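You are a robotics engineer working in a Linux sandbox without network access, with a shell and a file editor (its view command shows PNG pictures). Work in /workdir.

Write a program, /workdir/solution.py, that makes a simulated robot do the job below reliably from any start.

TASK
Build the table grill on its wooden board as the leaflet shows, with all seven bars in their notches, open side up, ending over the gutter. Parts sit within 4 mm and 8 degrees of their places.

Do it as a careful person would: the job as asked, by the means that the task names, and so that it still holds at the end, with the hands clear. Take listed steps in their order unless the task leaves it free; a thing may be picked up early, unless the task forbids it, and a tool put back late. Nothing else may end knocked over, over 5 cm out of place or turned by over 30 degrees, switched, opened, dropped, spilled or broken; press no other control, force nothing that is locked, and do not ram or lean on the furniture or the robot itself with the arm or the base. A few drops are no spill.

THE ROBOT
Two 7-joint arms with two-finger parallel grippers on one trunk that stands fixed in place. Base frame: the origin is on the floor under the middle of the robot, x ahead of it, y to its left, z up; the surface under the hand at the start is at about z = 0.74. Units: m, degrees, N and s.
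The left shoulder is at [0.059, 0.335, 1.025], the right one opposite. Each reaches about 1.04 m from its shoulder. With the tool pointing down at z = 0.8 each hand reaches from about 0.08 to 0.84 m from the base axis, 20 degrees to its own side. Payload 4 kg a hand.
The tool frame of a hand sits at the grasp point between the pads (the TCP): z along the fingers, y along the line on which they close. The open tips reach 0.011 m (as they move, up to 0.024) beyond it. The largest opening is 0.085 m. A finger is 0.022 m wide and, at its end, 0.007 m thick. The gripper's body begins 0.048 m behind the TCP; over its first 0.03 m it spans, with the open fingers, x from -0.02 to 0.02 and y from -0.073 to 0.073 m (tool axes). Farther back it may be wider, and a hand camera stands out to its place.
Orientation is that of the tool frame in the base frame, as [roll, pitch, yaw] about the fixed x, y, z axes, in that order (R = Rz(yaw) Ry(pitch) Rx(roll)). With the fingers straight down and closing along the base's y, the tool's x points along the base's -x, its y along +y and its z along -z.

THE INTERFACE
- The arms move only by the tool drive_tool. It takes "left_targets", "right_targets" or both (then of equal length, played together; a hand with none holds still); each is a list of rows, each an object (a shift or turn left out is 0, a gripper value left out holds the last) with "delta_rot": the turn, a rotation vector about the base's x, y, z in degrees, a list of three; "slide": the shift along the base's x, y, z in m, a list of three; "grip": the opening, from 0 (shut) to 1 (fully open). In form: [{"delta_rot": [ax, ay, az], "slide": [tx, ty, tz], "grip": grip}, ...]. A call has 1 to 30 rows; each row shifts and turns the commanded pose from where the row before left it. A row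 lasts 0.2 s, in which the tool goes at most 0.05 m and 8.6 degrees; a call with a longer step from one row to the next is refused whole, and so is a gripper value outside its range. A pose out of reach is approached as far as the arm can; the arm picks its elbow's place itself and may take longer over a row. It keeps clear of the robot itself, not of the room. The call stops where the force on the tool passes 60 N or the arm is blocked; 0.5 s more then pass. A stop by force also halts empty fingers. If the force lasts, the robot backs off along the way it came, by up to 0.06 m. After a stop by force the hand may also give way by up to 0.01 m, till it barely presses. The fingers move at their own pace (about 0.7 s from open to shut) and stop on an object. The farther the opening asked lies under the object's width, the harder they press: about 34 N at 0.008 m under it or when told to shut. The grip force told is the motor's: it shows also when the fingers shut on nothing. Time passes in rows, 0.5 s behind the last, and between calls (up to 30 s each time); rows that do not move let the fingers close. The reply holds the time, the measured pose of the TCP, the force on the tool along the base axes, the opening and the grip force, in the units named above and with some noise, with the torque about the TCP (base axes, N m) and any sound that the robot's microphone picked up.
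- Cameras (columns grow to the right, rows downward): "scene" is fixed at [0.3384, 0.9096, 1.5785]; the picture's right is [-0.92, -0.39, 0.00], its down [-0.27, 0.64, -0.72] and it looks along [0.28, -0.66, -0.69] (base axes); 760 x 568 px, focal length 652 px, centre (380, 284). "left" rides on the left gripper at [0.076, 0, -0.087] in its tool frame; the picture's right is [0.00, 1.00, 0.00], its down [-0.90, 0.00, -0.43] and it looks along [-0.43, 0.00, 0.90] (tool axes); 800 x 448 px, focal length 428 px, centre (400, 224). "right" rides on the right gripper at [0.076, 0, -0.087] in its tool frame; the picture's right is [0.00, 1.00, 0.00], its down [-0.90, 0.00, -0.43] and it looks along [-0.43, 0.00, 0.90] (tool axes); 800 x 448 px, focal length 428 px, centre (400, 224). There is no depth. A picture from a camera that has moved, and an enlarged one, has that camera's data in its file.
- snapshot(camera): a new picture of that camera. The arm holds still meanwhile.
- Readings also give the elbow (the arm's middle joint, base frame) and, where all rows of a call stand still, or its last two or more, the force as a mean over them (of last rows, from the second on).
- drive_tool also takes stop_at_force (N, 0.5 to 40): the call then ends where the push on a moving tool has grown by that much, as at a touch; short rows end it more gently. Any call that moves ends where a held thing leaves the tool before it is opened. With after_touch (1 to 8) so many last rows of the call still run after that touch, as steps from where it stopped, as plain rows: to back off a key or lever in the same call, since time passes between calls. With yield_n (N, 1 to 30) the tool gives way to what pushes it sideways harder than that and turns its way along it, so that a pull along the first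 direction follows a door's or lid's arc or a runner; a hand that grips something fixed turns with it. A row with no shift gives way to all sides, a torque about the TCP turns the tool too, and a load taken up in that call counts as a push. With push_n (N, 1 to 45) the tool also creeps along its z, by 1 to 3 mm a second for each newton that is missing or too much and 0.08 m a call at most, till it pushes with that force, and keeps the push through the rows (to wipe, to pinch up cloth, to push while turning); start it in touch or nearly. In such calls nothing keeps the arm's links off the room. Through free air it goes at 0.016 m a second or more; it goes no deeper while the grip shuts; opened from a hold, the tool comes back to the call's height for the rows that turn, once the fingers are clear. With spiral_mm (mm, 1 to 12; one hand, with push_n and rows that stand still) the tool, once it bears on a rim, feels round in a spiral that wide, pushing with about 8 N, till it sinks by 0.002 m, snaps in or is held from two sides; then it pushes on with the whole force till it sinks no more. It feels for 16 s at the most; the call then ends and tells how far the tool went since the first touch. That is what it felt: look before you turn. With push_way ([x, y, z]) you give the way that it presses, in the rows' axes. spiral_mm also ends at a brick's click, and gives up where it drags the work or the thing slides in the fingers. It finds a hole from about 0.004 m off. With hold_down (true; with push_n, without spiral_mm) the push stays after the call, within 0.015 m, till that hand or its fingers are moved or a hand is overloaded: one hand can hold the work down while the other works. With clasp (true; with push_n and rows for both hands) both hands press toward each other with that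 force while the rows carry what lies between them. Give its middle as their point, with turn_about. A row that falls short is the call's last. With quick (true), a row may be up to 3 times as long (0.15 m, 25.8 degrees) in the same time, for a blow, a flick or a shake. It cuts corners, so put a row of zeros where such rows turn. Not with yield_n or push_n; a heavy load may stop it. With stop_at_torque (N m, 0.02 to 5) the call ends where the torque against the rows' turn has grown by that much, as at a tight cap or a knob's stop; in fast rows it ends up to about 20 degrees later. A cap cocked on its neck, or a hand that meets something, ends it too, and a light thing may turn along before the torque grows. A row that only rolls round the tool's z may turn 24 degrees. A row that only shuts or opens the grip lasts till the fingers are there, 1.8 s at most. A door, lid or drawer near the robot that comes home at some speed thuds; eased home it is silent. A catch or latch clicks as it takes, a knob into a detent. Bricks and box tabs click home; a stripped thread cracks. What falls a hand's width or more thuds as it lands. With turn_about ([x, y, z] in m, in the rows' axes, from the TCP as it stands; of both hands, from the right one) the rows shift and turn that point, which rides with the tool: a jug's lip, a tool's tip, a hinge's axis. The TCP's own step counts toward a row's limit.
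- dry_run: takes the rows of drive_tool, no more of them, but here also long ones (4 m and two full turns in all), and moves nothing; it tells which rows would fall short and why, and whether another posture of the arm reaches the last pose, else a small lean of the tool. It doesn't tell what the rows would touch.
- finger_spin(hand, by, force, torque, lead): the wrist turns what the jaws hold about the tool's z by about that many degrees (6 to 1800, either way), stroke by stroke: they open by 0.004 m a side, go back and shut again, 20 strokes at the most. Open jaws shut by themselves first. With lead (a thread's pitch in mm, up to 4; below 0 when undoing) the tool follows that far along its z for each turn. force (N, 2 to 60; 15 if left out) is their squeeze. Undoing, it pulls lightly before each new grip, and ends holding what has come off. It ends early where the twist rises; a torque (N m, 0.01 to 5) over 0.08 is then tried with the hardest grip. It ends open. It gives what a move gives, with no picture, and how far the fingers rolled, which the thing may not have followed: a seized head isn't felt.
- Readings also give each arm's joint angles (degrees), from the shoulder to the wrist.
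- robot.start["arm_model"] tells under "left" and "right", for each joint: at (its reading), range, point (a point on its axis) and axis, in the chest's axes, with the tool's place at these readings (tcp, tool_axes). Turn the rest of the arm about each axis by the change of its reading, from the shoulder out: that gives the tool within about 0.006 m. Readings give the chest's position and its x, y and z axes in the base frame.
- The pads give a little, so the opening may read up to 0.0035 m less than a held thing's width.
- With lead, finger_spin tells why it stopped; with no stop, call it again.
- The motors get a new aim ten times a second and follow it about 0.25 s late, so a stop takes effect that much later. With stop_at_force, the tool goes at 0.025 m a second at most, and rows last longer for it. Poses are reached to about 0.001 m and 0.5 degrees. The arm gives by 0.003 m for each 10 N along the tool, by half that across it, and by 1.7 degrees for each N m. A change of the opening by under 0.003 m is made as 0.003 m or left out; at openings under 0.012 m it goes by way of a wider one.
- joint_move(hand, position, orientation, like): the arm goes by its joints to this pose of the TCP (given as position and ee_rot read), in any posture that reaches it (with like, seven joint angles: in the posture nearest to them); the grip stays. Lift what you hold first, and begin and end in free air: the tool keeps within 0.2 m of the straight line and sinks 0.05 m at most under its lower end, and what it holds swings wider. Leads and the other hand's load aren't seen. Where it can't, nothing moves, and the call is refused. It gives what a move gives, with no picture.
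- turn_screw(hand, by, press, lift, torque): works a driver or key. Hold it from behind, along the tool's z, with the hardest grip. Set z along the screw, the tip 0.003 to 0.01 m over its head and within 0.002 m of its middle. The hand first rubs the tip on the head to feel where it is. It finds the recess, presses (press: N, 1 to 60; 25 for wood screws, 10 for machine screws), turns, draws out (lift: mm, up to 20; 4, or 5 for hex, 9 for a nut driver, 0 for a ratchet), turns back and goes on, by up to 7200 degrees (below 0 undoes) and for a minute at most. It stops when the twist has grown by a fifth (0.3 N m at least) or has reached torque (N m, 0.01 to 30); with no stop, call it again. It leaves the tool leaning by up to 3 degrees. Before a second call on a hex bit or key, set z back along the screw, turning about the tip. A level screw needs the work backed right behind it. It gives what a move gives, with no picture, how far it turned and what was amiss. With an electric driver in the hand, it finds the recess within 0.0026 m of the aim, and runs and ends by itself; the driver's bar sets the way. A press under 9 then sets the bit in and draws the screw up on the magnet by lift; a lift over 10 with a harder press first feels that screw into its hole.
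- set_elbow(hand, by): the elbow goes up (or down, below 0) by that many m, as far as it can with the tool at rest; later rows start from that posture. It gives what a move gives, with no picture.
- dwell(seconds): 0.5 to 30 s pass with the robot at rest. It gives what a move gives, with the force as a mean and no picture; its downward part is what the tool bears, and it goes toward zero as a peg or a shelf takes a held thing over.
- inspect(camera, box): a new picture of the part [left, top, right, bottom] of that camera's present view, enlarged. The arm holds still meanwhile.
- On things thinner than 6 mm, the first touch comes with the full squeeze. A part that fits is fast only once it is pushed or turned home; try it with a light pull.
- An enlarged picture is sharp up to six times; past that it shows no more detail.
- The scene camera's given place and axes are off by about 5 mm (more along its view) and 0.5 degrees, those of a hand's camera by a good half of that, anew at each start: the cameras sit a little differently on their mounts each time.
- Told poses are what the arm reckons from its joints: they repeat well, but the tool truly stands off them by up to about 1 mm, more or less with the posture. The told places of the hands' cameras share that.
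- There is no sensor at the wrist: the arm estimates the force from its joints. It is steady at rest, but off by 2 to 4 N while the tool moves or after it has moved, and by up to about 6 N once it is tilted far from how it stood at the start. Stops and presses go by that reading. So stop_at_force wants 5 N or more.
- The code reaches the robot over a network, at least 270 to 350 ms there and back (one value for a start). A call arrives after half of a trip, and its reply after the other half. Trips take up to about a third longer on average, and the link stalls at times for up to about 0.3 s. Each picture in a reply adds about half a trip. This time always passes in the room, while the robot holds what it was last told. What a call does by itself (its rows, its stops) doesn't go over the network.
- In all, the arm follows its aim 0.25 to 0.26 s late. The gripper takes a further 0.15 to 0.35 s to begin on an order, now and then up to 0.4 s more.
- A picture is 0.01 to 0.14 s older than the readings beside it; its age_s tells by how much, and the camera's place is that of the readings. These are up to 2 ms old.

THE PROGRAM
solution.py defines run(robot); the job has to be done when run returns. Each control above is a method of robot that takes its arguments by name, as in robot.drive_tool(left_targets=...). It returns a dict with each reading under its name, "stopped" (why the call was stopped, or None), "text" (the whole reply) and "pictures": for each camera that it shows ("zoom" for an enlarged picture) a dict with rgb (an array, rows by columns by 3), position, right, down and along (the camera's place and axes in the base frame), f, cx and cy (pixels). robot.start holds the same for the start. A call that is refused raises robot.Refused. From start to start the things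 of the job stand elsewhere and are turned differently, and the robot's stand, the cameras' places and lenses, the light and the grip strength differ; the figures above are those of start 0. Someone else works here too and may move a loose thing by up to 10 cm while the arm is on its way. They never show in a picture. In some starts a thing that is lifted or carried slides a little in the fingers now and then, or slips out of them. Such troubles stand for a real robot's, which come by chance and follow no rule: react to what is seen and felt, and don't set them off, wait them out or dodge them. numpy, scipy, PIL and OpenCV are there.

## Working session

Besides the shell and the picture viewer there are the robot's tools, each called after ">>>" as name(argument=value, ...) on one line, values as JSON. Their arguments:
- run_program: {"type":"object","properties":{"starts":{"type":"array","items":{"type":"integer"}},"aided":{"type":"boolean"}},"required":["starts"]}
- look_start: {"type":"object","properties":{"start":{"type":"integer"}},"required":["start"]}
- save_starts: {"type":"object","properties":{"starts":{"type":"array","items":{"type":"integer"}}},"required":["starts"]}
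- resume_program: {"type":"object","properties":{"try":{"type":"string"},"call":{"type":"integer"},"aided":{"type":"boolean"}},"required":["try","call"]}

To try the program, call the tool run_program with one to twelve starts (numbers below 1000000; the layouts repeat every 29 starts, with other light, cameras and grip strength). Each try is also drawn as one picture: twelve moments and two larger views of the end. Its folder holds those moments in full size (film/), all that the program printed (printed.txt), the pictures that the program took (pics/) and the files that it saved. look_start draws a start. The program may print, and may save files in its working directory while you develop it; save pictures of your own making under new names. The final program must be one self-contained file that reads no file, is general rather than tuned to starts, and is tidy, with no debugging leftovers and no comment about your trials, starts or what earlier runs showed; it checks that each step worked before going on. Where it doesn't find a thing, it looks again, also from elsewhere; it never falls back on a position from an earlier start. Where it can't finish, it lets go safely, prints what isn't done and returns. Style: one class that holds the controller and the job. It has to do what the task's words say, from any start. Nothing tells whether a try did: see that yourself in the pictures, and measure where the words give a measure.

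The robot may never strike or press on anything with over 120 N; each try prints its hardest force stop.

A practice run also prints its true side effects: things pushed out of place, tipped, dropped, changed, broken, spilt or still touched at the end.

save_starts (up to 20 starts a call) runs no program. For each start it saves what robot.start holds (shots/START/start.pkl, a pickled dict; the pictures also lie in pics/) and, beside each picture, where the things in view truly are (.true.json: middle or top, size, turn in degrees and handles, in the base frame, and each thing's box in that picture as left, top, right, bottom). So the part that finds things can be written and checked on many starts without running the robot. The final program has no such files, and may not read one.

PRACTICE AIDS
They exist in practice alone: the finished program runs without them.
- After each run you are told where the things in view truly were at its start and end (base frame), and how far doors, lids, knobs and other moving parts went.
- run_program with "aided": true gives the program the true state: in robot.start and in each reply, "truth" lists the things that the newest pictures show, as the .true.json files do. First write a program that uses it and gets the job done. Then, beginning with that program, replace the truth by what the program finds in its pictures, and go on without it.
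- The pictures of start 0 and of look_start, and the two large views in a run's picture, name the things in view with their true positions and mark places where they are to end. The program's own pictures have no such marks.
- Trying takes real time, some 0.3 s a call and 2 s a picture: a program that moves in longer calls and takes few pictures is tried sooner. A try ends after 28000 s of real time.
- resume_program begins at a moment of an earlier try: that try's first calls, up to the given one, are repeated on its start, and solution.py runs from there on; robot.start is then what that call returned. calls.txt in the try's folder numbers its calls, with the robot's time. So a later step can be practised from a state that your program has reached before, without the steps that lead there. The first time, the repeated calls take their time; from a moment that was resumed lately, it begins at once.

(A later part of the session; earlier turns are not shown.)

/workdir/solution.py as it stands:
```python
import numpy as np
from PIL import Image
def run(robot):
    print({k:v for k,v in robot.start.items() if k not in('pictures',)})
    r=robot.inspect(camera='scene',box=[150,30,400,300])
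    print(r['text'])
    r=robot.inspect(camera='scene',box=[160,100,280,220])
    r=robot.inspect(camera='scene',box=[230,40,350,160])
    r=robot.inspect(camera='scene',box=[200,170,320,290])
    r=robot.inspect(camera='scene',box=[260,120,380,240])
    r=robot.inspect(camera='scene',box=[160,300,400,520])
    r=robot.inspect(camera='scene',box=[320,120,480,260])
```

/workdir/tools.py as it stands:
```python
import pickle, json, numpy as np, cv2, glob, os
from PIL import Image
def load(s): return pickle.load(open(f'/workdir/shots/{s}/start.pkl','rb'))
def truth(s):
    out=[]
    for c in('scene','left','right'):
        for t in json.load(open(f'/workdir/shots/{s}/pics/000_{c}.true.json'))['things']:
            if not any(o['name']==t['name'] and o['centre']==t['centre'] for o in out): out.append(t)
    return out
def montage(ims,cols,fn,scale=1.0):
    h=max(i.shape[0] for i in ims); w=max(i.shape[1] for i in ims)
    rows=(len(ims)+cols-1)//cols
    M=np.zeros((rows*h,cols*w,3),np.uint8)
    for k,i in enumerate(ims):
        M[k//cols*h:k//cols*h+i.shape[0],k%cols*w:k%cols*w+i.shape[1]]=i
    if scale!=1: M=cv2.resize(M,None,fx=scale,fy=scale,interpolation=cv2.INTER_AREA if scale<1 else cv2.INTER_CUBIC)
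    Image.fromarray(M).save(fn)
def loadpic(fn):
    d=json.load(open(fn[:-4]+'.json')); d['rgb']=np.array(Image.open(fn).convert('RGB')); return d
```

View /workdir/tmp/m1.png

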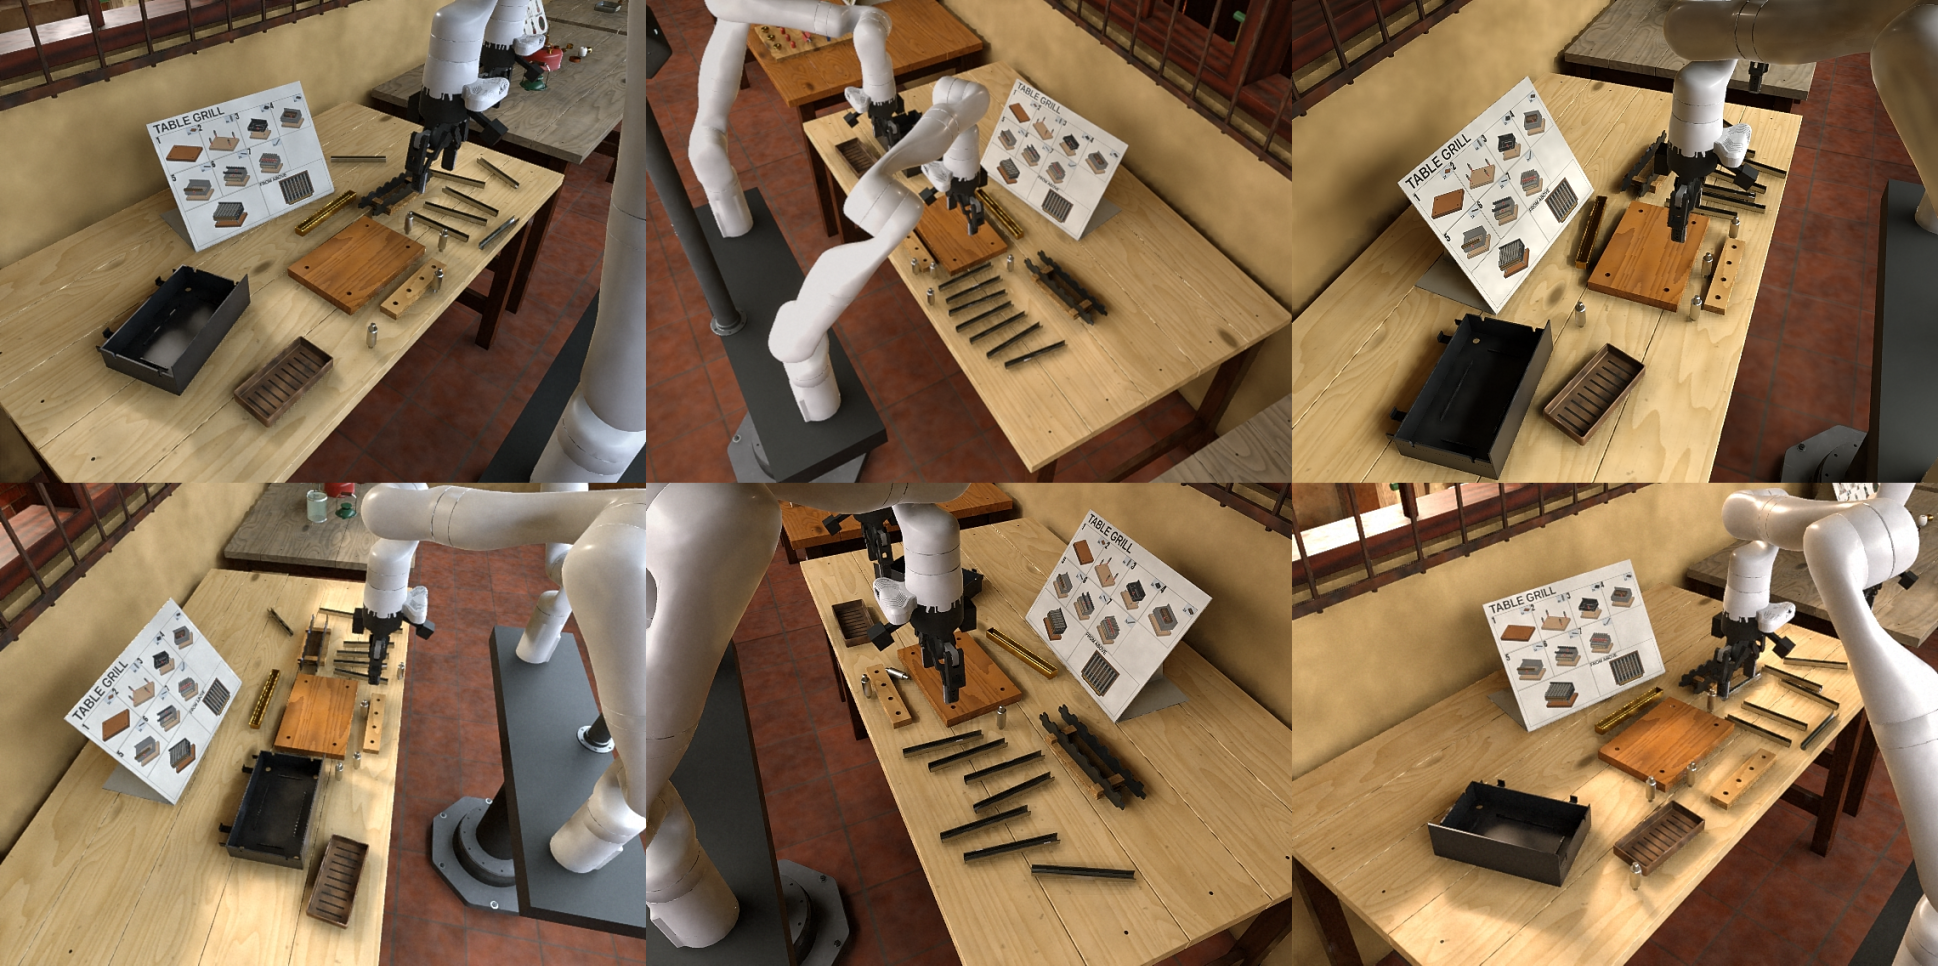

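View /workdir/tmp/m2.png

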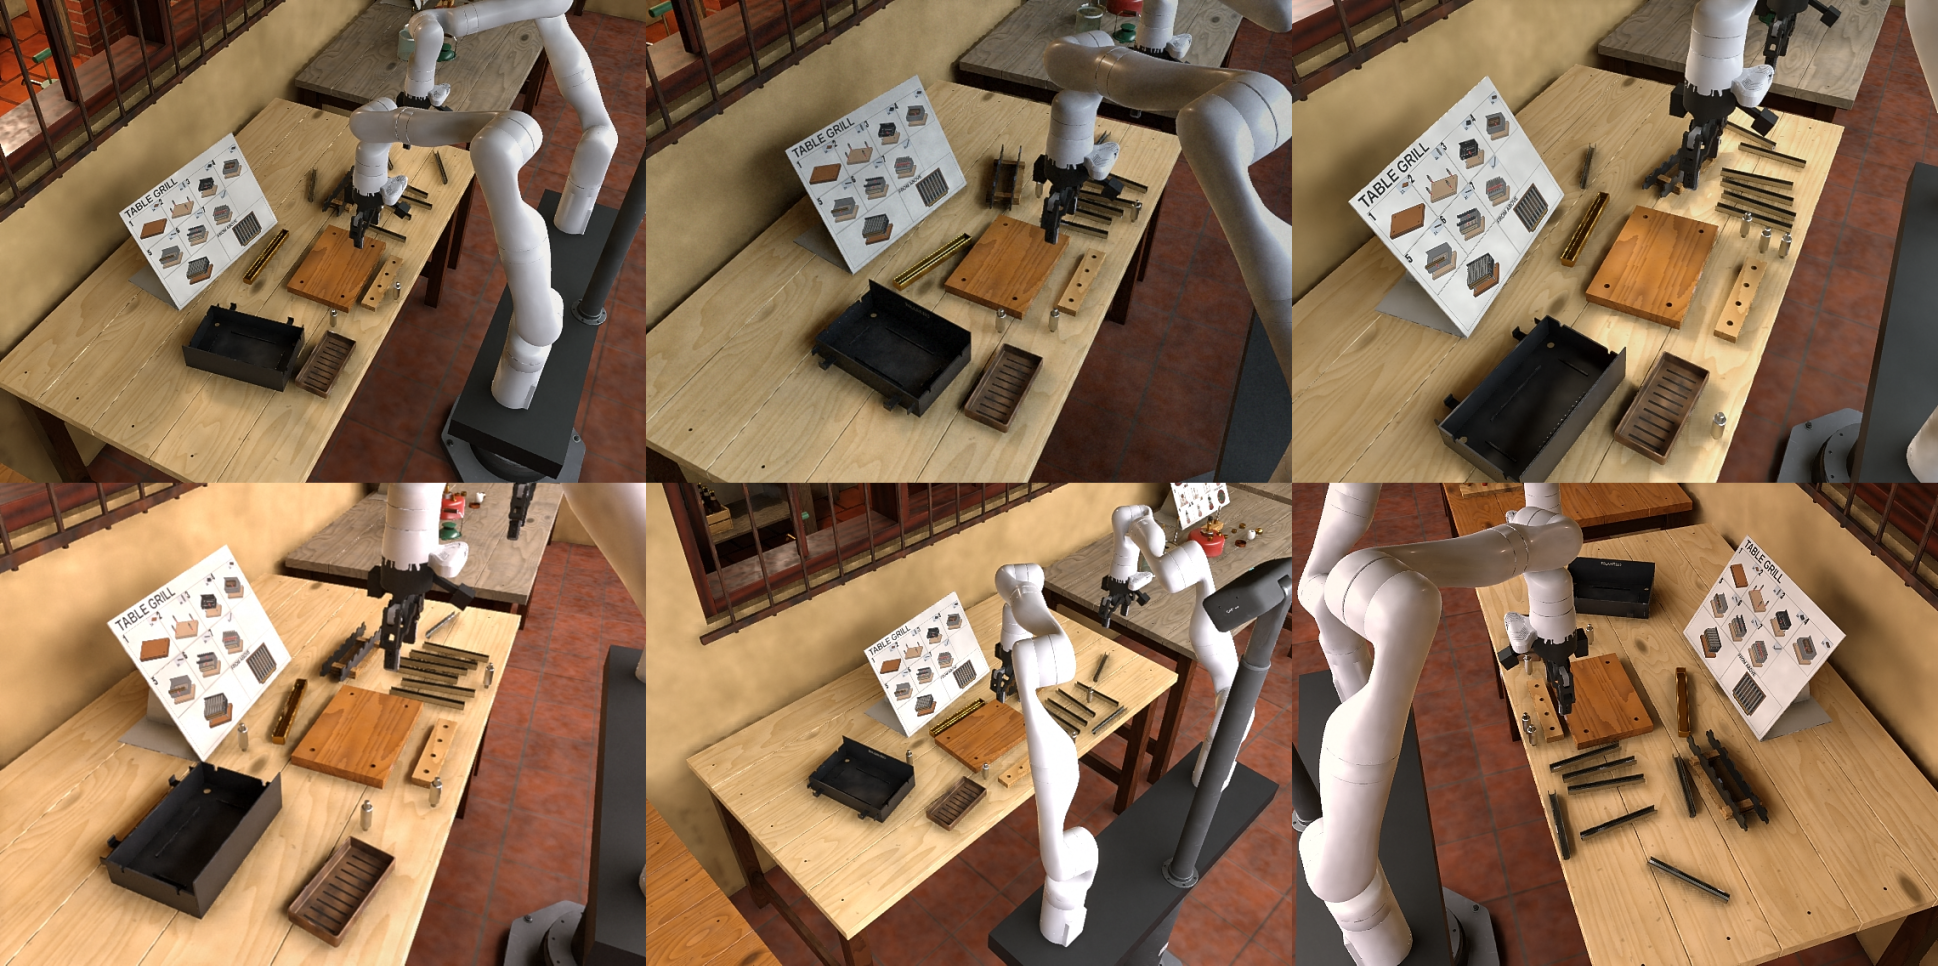

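```bash
cd /workdir; python3 -c "
from tools import *
import collections
D=collections.defaultdict(list)
for s in range(15):
    for t in truth(s):
        D[t['name']].append((s,t))
for n,L in D.items():
    print(n, set(tuple(t['size']) for s,t in L))
    if n in('steel channel bar','steel grill leg'):
        for s0 in range(15):
            print('  ',s0,' '.join('(%.2f,%.2f,%d%s)'%(t['centre'][0],t['centre'][1],t['yaw'],' T%d z%.3f'%(t['tilt'],t['centre'][2]) if t['tilt'] else '') for s,t in L if s==s0))
    else:
        print('  ',' '.join('%d:(%.2f,%.2f,%d%s)'%(s,t['centre'][0],t['centre'][1],t['yaw'],' T%d'%t['tilt'] if t['tilt'] else '') for s,t in L))
"
```

```text
wooden grill board {(0.27, 0.18, 0.024)}
   0:(0.64,0.14,109) 1:(0.60,0.11,-92) 2:(0.59,-0.01,-89) 3:(0.62,-0.01,-90) 4:(0.67,0.05,-90) 5:(0.62,0.05,-85) 6:(0.71,0.05,-89) 7:(0.60,0.15,-89) 8:(0.68,-0.03,-91) 9:(0.59,0.14,-86) 10:(0.61,0.15,-90) 11:(0.64,-0.01,-90) 12:(0.59,0.14,-89) 13:(0.55,0.07,-94) 14:(0.61,0.01,-90)
steel grill leg {(0.019, 0.019, 0.064)}
   0 (0.43,0.27,55) (0.48,0.28,113) (0.44,-0.18,3) (0.42,0.08,170)
   1 (0.44,0.29,-16) (0.58,-0.06,-54) (0.49,-0.06,-53) (0.43,0.07,25)
   2 (0.42,-0.09,2) (0.65,-0.21,77) (0.46,-0.13,48) (0.41,-0.20,-27)
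   3 (0.50,0.01,-95) (0.69,0.22,-121) (0.49,0.13,-86) (0.47,-0.12,12)
   4 (0.58,0.24,-111) (0.54,0.20,78) (0.55,0.03,39) (0.46,-0.14,-23)
   5 (0.42,0.06,-11) (0.50,0.11,-143 T90 z0.749) (0.65,-0.14,-27) (0.65,0.25,82)
   6 (0.51,0.42,74) (0.63,0.22,125) (0.71,-0.12,-173) (0.59,0.14,173)
   7 (0.52,0.34,-72) (0.41,0.18,-103) (0.62,-0.09,-104) (0.58,-0.09,158)
   8 (0.52,0.11,-153) (0.61,0.15,97) (0.71,-0.30,-90) (0.47,-0.31,-156)
   9 (0.37,0.43,-80) (0.37,0.01,-130) (0.41,0.01,86) (0.46,-0.02,138)
   10 (0.52,0.39,-119) (0.81,0.28,131) (0.42,-0.13,-179) (0.43,0.29,-150)
   11 (0.51,0.12,165) (0.70,0.24,-166) (0.42,-0.16,97) (0.52,-0.36,26)
   12 (0.41,0.09,-15) (0.41,0.05,-96) (0.64,0.36,92) (0.46,0.29,-84)
   13 (0.37,0.17,-96) (0.42,0.20,120) (0.36,0.06,139) (0.36,0.11,-18)
   14 (0.43,0.18,70) (0.67,-0.16,74) (0.68,0.19,-143) (0.43,0.14,90)
black fire pan {(0.25, 0.192, 0.08)}
   0:(0.71,0.47,162) 1:(0.76,0.50,107) 2:(0.67,0.39,90) 3:(0.80,0.41,96) 4:(0.71,0.35,90) 5:(0.71,0.45,122) 6:(0.77,0.46,22) 7:(0.68,0.50,9) 8:(0.77,0.32,171) 9:(0.65,0.50,82) 10:(0.77,0.52,89) 11:(0.73,0.41,-165) 12:(0.73,0.53,-26) 13:(0.66,0.39,-82) 14:(0.77,0.40,-138)
brown ember pan {(0.17, 0.084, 0.024)}
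   0:(0.50,0.46,-87) 1:(0.51,0.45,-90) 2:(0.48,0.42,-87) 3:(0.60,0.34,-107) 4:(0.54,0.48,-98) 5:(0.47,0.34,-91) 6:(0.55,0.30,-95) 7:(0.48,0.46,-90) 8:(0.55,0.28,-91) 9:(0.46,0.42,-93) 10:(0.51,0.52,79) 11:(0.50,0.25,-82) 12:(0.48,0.42,-109) 13:(0.43,0.36,-78) 14:(0.51,0.35,-120)
brass grease gutter {(0.222, 0.026, 0.02)}
   0:(0.81,-0.04,-88) 1:(0.78,0.01,91) 2:(0.74,-0.01,-88) 3:(0.76,-0.03,-80) 4:(0.83,0.02,-91) 5:(0.80,0.07,-73) 6:(0.85,0.01,87) 7:(0.79,0.20,-90) 8:(0.83,0.04,-108) 9:(0.76,0.11,-83) 10:(0.78,0.13,102) 11:(0.76,0.00,-90) 12:(0.78,0.08,-110) 13:(0.70,0.06,91) 14:(0.78,0.04,-96)
notched rail {(0.264, 0.004, 0.035)}
   0:(0.69,-0.19,-87) 0:(0.74,-0.19,-87) 1:(0.67,-0.18,-93) 1:(0.72,-0.18,-93) 2:(0.71,-0.34,-83) 2:(0.76,-0.34,-83) 3:(0.69,-0.30,-96) 3:(0.73,-0.30,-96) 4:(0.71,-0.24,-87) 4:(0.76,-0.24,-87) 5:(0.74,-0.29,-85) 5:(0.79,-0.29,-85) 6:(0.76,-0.27,-94) 6:(0.81,-0.27,-94) 7:(0.69,-0.16,-90) 7:(0.73,-0.16,-90) 8:(0.79,-0.32,-73) 8:(0.83,-0.31,-73) 9:(0.63,-0.17,-101) 9:(0.68,-0.18,-101) 10:(0.71,-0.14,-93) 10:(0.76,-0.14,-93) 11:(0.68,-0.32,-83) 11:(0.73,-0.31,-83) 12:(0.75,-0.18,-86) 12:(0.80,-0.18,-86) 13:(0.68,-0.26,-82) 13:(0.73,-0.26,-82) 14:(0.66,-0.36,-87) 14:(0.71,-0.35,-87)
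steel channel bar {(0.016, 0.164, 0.016)}
   0 (0.55,-0.14,69) (0.41,-0.03,179) (0.55,-0.06,-93) (0.56,-0.20,-89) (0.50,-0.25,-83) (0.53,-0.30,-89)
   1 (0.41,-0.20,175) (0.54,-0.12,-89) (0.54,-0.20,-79) (0.89,-0.26,-49) (0.55,-0.47,66) (0.53,-0.28,-95)
   2 (0.53,-0.17,-89) (0.53,-0.23,-91) (0.52,-0.27,-94) (0.51,-0.31,-90) (0.52,-0.36,-89) (0.54,-0.41,-85)
   3 (0.56,-0.18,-89) (0.51,-0.23,-91) (0.53,-0.27,-90) (0.52,-0.32,-102) (0.58,-0.56,-127) (0.48,-0.40,79)
   4 (0.57,-0.12,-97) (0.58,-0.17,-86) (0.88,-0.34,42) (0.57,-0.27,-81) (0.58,-0.22,96) (0.55,-0.36,-90)
   5 (0.52,-0.14,-94) (0.62,-0.50,-117) (0.56,-0.19,-89) (0.61,-0.24,90) (0.60,-0.31,-86) (0.52,-0.35,-92)
   6 (0.58,-0.11,-89) (0.58,-0.19,-87) (0.70,-0.26,-5) (0.47,-0.20,180) (0.56,-0.32,-95) (0.61,-0.47,119)
   7 (0.55,-0.04,-92) (0.69,-0.39,39) (0.83,-0.14,-158) (0.57,-0.15,76) (0.53,-0.20,-91) (0.56,-0.26,-98)
   8 (0.59,-0.22,-87) (0.60,-0.27,-91) (0.58,-0.32,-90) (0.55,-0.36,-85) (0.61,-0.40,-91) (0.56,-0.45,-99)
   9 (0.86,-0.09,-160) (0.46,-0.08,-91) (0.46,-0.12,-93) (0.47,-0.17,-90) (0.49,-0.21,-84) (0.56,-0.39,-108)
   10 (0.53,-0.03,-89) (0.52,-0.08,-85) (0.56,-0.12,-90) (0.55,-0.17,-87) (0.53,-0.20,-91) (0.52,-0.25,-93)
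   11 (0.55,-0.18,-86) (0.53,-0.22,-91) (0.53,-0.27,-90) (0.54,-0.32,-94) (0.41,-0.34,0) (0.52,-0.41,-86)
   12 (0.51,-0.03,-84) (0.53,-0.07,-89) (0.53,-0.11,-96) (0.41,-0.18,-4) (0.53,-0.21,-83) (0.69,-0.16,-10)
   13 (0.48,-0.13,-89) (0.45,-0.17,-90) (0.53,-0.26,-92) (0.37,-0.06,-1) (0.44,-0.30,-88) (0.46,-0.34,-91)
   14 (0.51,-0.16,-94) (0.53,-0.23,-89) (0.52,-0.27,-89) (0.54,-0.31,-83) (0.54,-0.36,-91) (0.53,-0.52,-110)
```

```bash
cd /workdir; cat > explore_base.py <<'E'
import numpy as np, json
from scipy.spatial.transform import Rotation as Rot
def Rz(a): return Rot.from_euler('z',a,degrees=True).as_matrix()
def Ry(a): return Rot.from_euler('y',a,degrees=True).as_matrix()
def Rx(a): return Rot.from_euler('x',a,degrees=True).as_matrix()
DOWN=np.diag([-1.,1,-1])
CAM=np.array([0.076,0,-0.087]); ALONG=np.array([-0.43,0,0.903])
class B:
    def __init__(s,robot):
        s.r=robot; s.st=robot.start
    def pose(s,h):
        return np.array(s.st[h+'_position']),Rot.from_euler('xyz',s.st[h+'_ee_rot'],degrees=True).as_matrix()
    def move(s,h,p,R=None,grip=None,step=0.045,**kw):
        p0,R0=s.pose(h)
        if R is None: R=R0
        d=np.array(p)-p0; rv=Rot.from_matrix(R@R0.T).as_rotvec(degrees=True)
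        n=int(max(1,np.ceil(np.linalg.norm(d)/step),np.ceil(np.linalg.norm(rv)/8)))
        rows=[dict(slide=list(d/n),delta_rot=list(rv/n)) for i in range(n)]
        if grip is not None:
            for r in rows: r['grip']=grip
        for i in range(0,n,30):
            s.st=s.r.drive_tool(**{h+'_targets':rows[i:i+30]},**kw)
        p1,R1=s.pose(h)
        print('move',h,np.round(p,4),'err',np.round((p1-p)*1000,1),np.round(Rot.from_matrix(R1@R.T).as_rotvec(degrees=True),2),s.st['stopped'],s.st[h+'_joint angles'],list(s.st.get('pictures',{})),s.st['clock'])
    def view(s,h,target,dist,R,**kw):
        p=np.array(target)-R@ALONG*dist-R@CAM
        s.move(h,p,R,**kw)
        r=s.r.snapshot(camera=h)
        return r
E
cat explore_base.py > solution.py; cat >> solution.py <<'E'
def run(robot):
    b=B(robot)
    R=Ry(-25)@DOWN
    b.view('left',[0.93,0.07,0.87],0.36,R)
    print(b.st['text'])
    for box in ([200,0,400,150],[400,0,600,150],[200,100,400,250],[400,100,600,250],[200,200,400,350],[400,200,600,350]):
        r=robot.inspect(camera='left',box=box)
    print(r['text'])
    b.move('left',[0.6,0.3,1.05],DOWN)
    for t,d,R in [([0.707,0.467,0.76],0.3,Rz(-18)@Ry(25)@DOWN),([0.707,0.467,0.76],0.28,Rz(72)@Ry(10)@DOWN),([0.707,0.467,0.76],0.28,Rz(-18)@DOWN),([0.496,0.46,0.75],0.22,Ry(20)@DOWN),([0.45,0.27,0.77],0.2,DOWN),([0.639,0.139,0.764],0.25,Rz(19)@Ry(25)@DOWN)]:
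        b.view('left',t,d,R)
    b.move('left',[0.5,0.35,1.05],DOWN)
    for t,d,R in [([0.69,-0.19,0.765],0.25,DOWN),([0.69,-0.19,0.765],0.25,Ry(-25)@DOWN),([0.806,-0.043,0.75],0.3,Ry(10)@DOWN),([0.55,-0.2,0.75],0.2,DOWN)]:
        b.view('right',t,d,R)
E
```

```text
(no output)
```

>>> run_program(starts=[0], aided=true)

```text
start 0: the program ran to its end; ended at 44 s after 30 calls; force stops 0; side effects: none; picture: runs/003_start0/film.png
truly, at the start (base frame, m): wooden grill board middle [0.639, 0.139, 0.752], turned 109.0 degrees; steel grill leg middle [0.431, 0.265, 0.772], turned 55.0 degrees; steel grill leg middle [0.478, 0.282, 0.772], turned 113.0 degrees; steel grill leg middle [0.442, -0.177, 0.772], turned 3.0 degrees; steel grill leg middle [0.423, 0.077, 0.772], turned 170.0 degrees; black fire pan middle [0.707, 0.467, 0.78], turned 162.0 degrees; brown ember pan middle [0.496, 0.46, 0.752], turned -87.0 degrees; brass grease gutter middle [0.806, -0.043, 0.75], turned -88.0 degrees; notched rail middle [0.692, -0.192, 0.765], turned -87.0 degrees; notched rail middle [0.74, -0.19, 0.765], turned -87.0 degrees; steel channel bar middle [0.547, -0.138, 0.748], turned 69.0 degrees; steel channel bar middle [0.405, -0.031, 0.748], turned 179.0 degrees; steel channel bar middle [0.548, -0.058, 0.748], turned -93.0 degrees; steel channel bar middle [0.555, -0.202, 0.748], turned -89.0 degrees; steel channel bar middle [0.502, -0.246, 0.748], turned -83.0 degrees; steel channel bar middle [0.534, -0.301, 0.748], turned -89.0 degrees
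truly, at the end (base frame, m): wooden grill board middle [0.639, 0.139, 0.752], turned 109.0 degrees; steel grill leg middle [0.431, 0.265, 0.772], turned 55.0 degrees; steel grill leg middle [0.478, 0.282, 0.772], turned 113.0 degrees; steel grill leg middle [0.442, -0.177, 0.772], turned 3.0 degrees; steel grill leg middle [0.423, 0.077, 0.772], turned 170.0 degrees; black fire pan middle [0.707, 0.467, 0.78], turned 162.0 degrees; brown ember pan middle [0.496, 0.46, 0.752], turned -87.0 degrees; brass grease gutter middle [0.806, -0.043, 0.75], turned -88.0 degrees; notched rail middle [0.692, -0.192, 0.765], turned -87.0 degrees; notched rail middle [0.74, -0.19, 0.765], turned -87.0 degrees; steel channel bar middle [0.547, -0.138, 0.748], turned 69.0 degrees; steel channel bar middle [0.405, -0.031, 0.748], turned 179.0 degrees; steel channel bar middle [0.548, -0.058, 0.748], turned -93.0 degrees; steel channel bar middle [0.555, -0.202, 0.748], turned -89.0 degrees; steel channel bar middle [0.502, -0.246, 0.748], turned -83.0 degrees; steel channel bar middle [0.534, -0.301, 0.748], turned -89.0 degrees
1.0525] err [ 0.4  0.  -0.7] [-0.   0.4  0.1] None [14.0, 52.1, -39.3, 35.9, 44.7, 78.1, 143.5] [] 2.1
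clock: 2.1
left_position: [0.7584, 0.07, 1.0518]
left_ee_rot: [-180.0, 24.6, -179.9]
left_force: [0.4, 0.8, -1.4]
left_torque: [-0.23, 0.06, 0.03]
left_opening: 0.0851
left_gripper_force: 0.1
left_joint angles: [14.0, 52.1, -39.3, 35.9, 44.7, 78.1, 143.5]
left_elbow: [0.3808, 0.2569, 1.2861]
right_position: [0.5105, -0.1854, 1.0151]
right_ee_rot: [-180.0, -0.1, 180.0]
right_force: [0.5, -2.0, 0.3]
right_torque: [0.37, 0.02, -0.05]
right_opening: 0.0851
right_gripper_force: 0.0
right_joint angles: [-12.2, 32.4, -50.8, 80.4, 25.0, 78.9, 141.1]
right_elbow: [0.2738, -0.3842, 1.3829]
left joints allow a turn about the tool's z of: [30.0, -330.0]
chest position: [0.0001, -0.0, 1.0249]
chest axes: [[1.0, 0.0, 0.0], [0.0, 1.0, 0.0], [0.0, 0.0, 1.0]]
2.99 times; it has an f, cx and cy of its own
move left [0.6  0.3  1.05] err [ 0.  -0.6  0.3] [-0.1 -0.2 -0.1] None [-18.7, 39.9, -48.8, 59.9, 28.9, 90.9, 158.2] [] 8.6
move left [0.7352 0.4578 0.9491] err [-75.2 -86.3  53.1] [ -2.22 -14.28   9.61] None [-13.6, 64.4, -75.0, 26.4, 65.5, 117.1, 175.1] [] 10.9
move left [0.7024 0.4528 0.931 ] err [ 0.3  0.7 -0.3] [ 0.06  0.19 -0.03] None [-25.3, 70.5, -74.1, 26.0, 57.6, 103.8, 105.8] [] 14.6
move left [0.6648 0.4807 0.9258] err [ 1.7 -0.9  0.3] [-0.61  0.79  5.3 ] None [-34.9, 74.9, -99.1, 49.8, 83.1, 107.1, 175.5] [] 18.5
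move left [0.5167 0.46   0.8613] err [ 0.3 -0.3  0.3] [ 0.57 -0.4   0.2 ] None [-42.6, 71.6, -80.7, 72.7, 60.7, 104.5, 150.7] [] 20.6
move left [0.44   0.27   0.8636] err [0.3 1.5 0. ] [-0.5  0.4 -0.6] None [-38.3, 61.5, -88.2, 111.6, 63.2, 78.0, 110.6] [] 23.7
move left [0.6675 0.1488 0.9031] err [-20.9  10.4  -3.2] [ 0.31 -2.11 -1.44] None [7.0, 76.0, -61.6, 10.8, 45.2, 117.0, 141.4] [] 28.1
move left [0.5  0.35 1.05] err [ 0.1 -0.2  0.2] [ 0.1 -0.1 -0.1] None [-45.3, 41.0, -83.1, 81.9, 40.8, 91.6, 145.9] [] 31.3
move right [ 0.6585 -0.19    0.9038] err [ 0.  -0.5 -0.6] [-0.   0.2 -0. ] None [-3.7, 54.8, -42.7, 57.5, 34.3, 78.8, 148.1] [] 33.3
move right [ 0.6028 -0.19    0.8774] err [ 0.2 -0.3  1.1] [-0.09 -0.3   0.16] None [-4.1, 35.9, -33.9, 104.3, 58.5, 32.8, 112.3] [] 35.5
move right [ 0.7857 -0.043   0.9403] err [-57.1 -45.7 -19.9] [  0.18 -10.9   -0.22] None [19.3, 73.6, -39.9, 2.7, 39.6, 103.4, 158.9] [] 39.4
move right [ 0.54   -0.2     0.8436] err [ 0.7 -0.3  0.1] [-0.1 -0.4 -0.1] None [-10.0, 45.7, -43.0, 91.8, 36.0, 56.8, 135.3] [] 43.6
```

```bash
cd /workdir; ls runs/003_start0/pics/*.png
```

```text
runs/003_start0/pics/000_left.png
runs/003_start0/pics/000_right.png
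runs/003_start0/pics/000_scene.png
runs/003_start0/pics/002_left.png
runs/003_start0/pics/003_zoom.png
runs/003_start0/pics/004_zoom.png
runs/003_start0/pics/005_zoom.png
runs/003_start0/pics/006_zoom.png
runs/003_start0/pics/007_zoom.png
runs/003_start0/pics/008_zoom.png
runs/003_start0/pics/013_left.png
runs/003_start0/pics/015_left.png
runs/003_start0/pics/018_left.png
runs/003_start0/pics/020_left.png
runs/003_start0/pics/023_left.png
runs/003_start0/pics/025_left.png
runs/003_start0/pics/029_right.png
runs/003_start0/pics/031_right.png
runs/003_start0/pics/034_right.png
runs/003_start0/pics/036_right.png
```

View /workdir/runs/003_start0/pics/001_left.png

```text
The path /workdir/runs/003_start0/pics/001_left.png does not exist. Please provide a valid path.
```

View /workdir/runs/003_start0/pics/002_left.png

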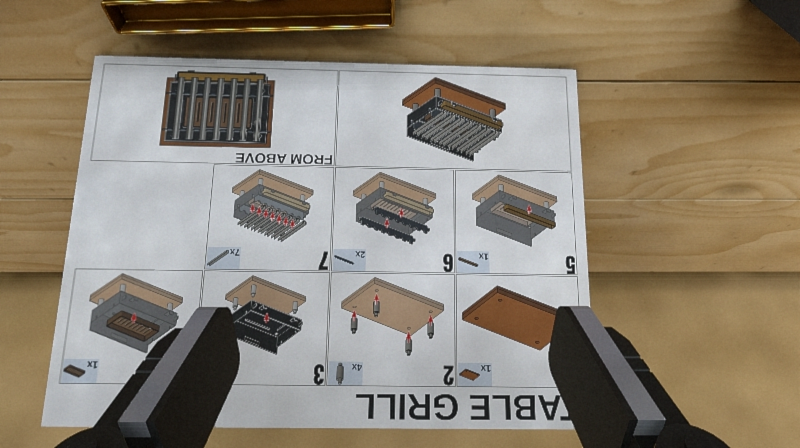

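```bash
cd /workdir; python3 -c "
from tools import *
P='runs/003_start0/pics/'
montage([loadpic(P+f)['rgb'][::-1,::-1] for f in ['008_zoom.png','007_zoom.png','006_zoom.png','005_zoom.png','004_zoom.png','003_zoom.png']],2,'tmp/m1.png')
print(loadpic(P+'003_zoom.png')['rgb'].shape); print(open(P+'003_zoom.json').read())
"
```

```text
(448, 800, 3)
{"position": [0.653, 0.0696, 1.0974], "right": [-0.0007, 1.0, -0.0034], "down": [0.6377, 0.0031, 0.7703], "along": [0.7703, -0.0016, -0.6377], "f": 1278.2, "cx": 698.7, "cy": 669.0, "age_s": 0.051}
```

View /workdir/tmp/m1.png

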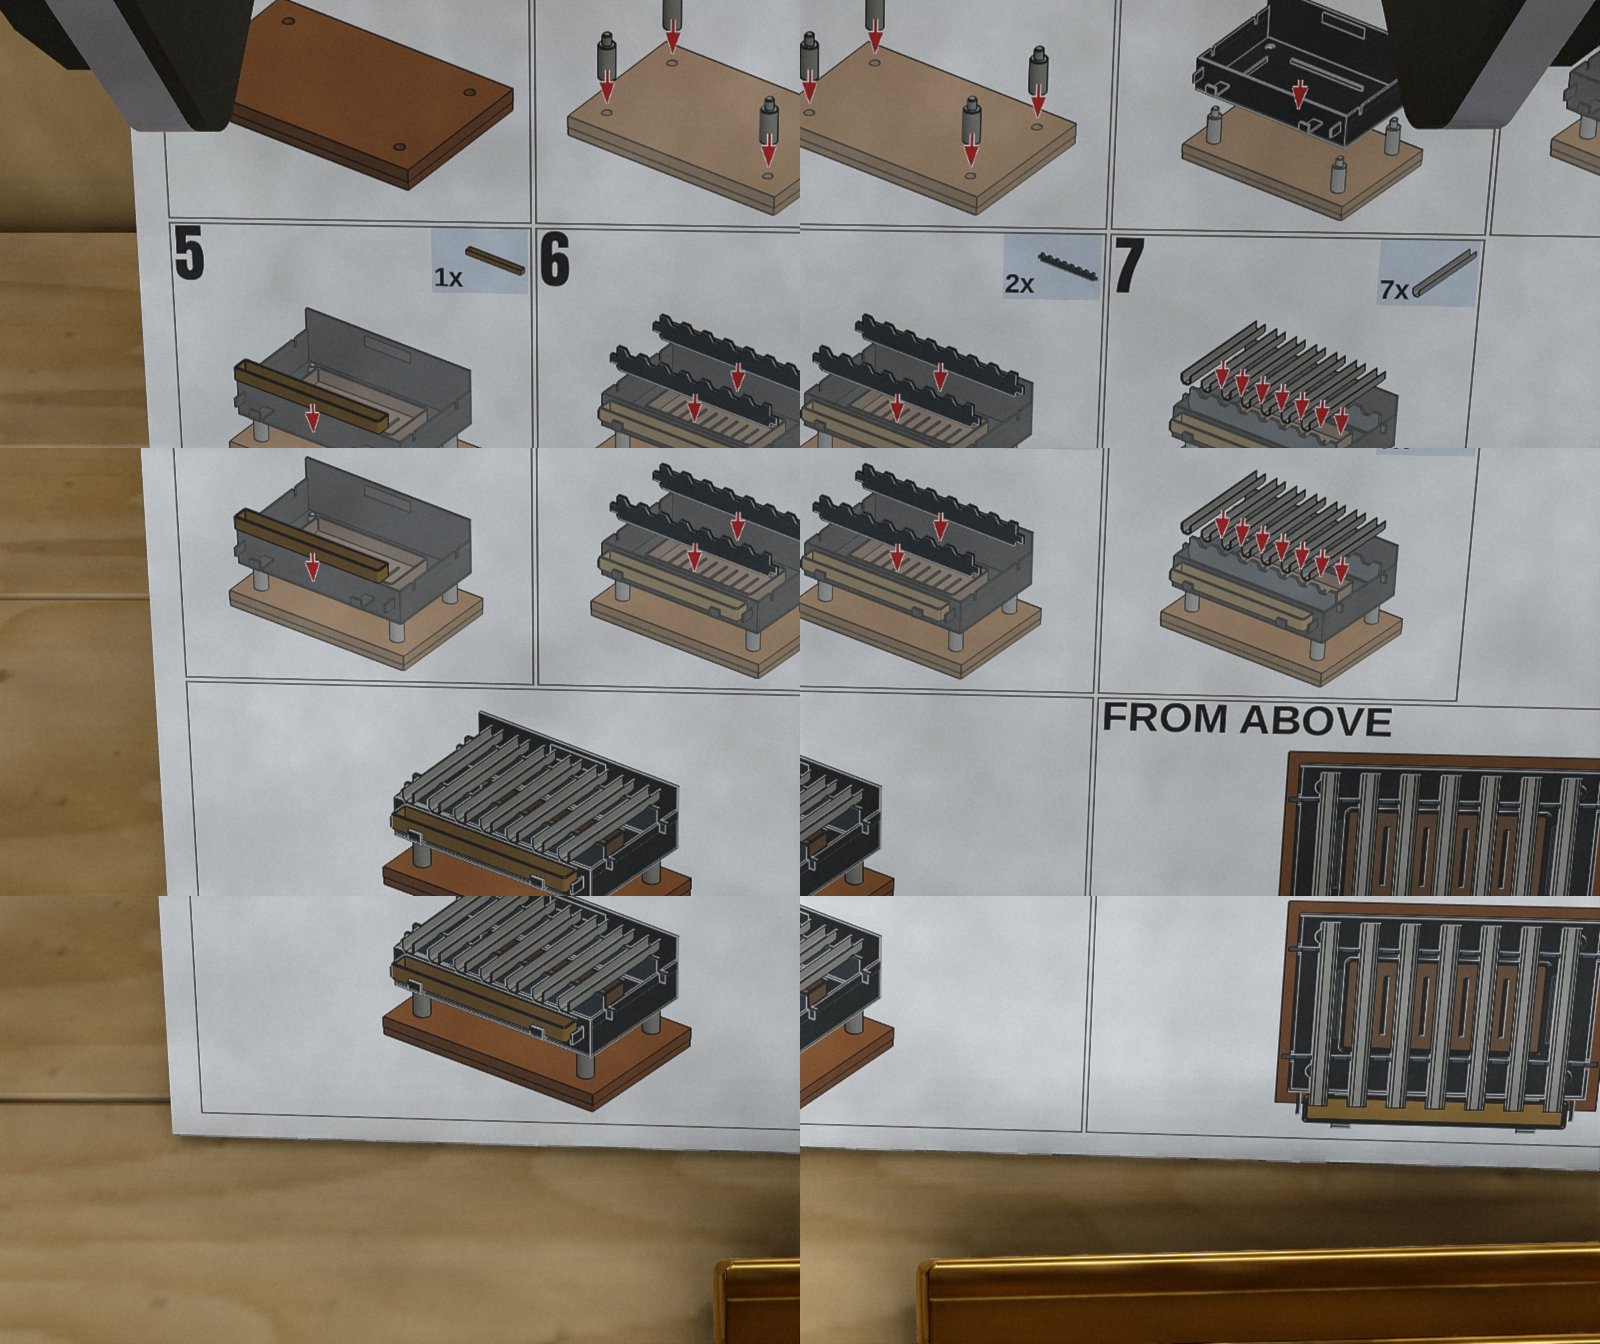

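```bash
cd /workdir; python3 -c "
from tools import *
P='runs/003_start0/pics/'
montage([loadpic(P+f)['rgb'] for f in ['013_left.png','015_left.png','018_left.png','020_left.png','023_left.png','025_left.png']],2,'tmp/m1.png')
montage([loadpic(P+f)['rgb'] for f in ['029_right.png','031_right.png','034_right.png','036_right.png']],2,'tmp/m2.png')
"
```

```text
(no output)
```

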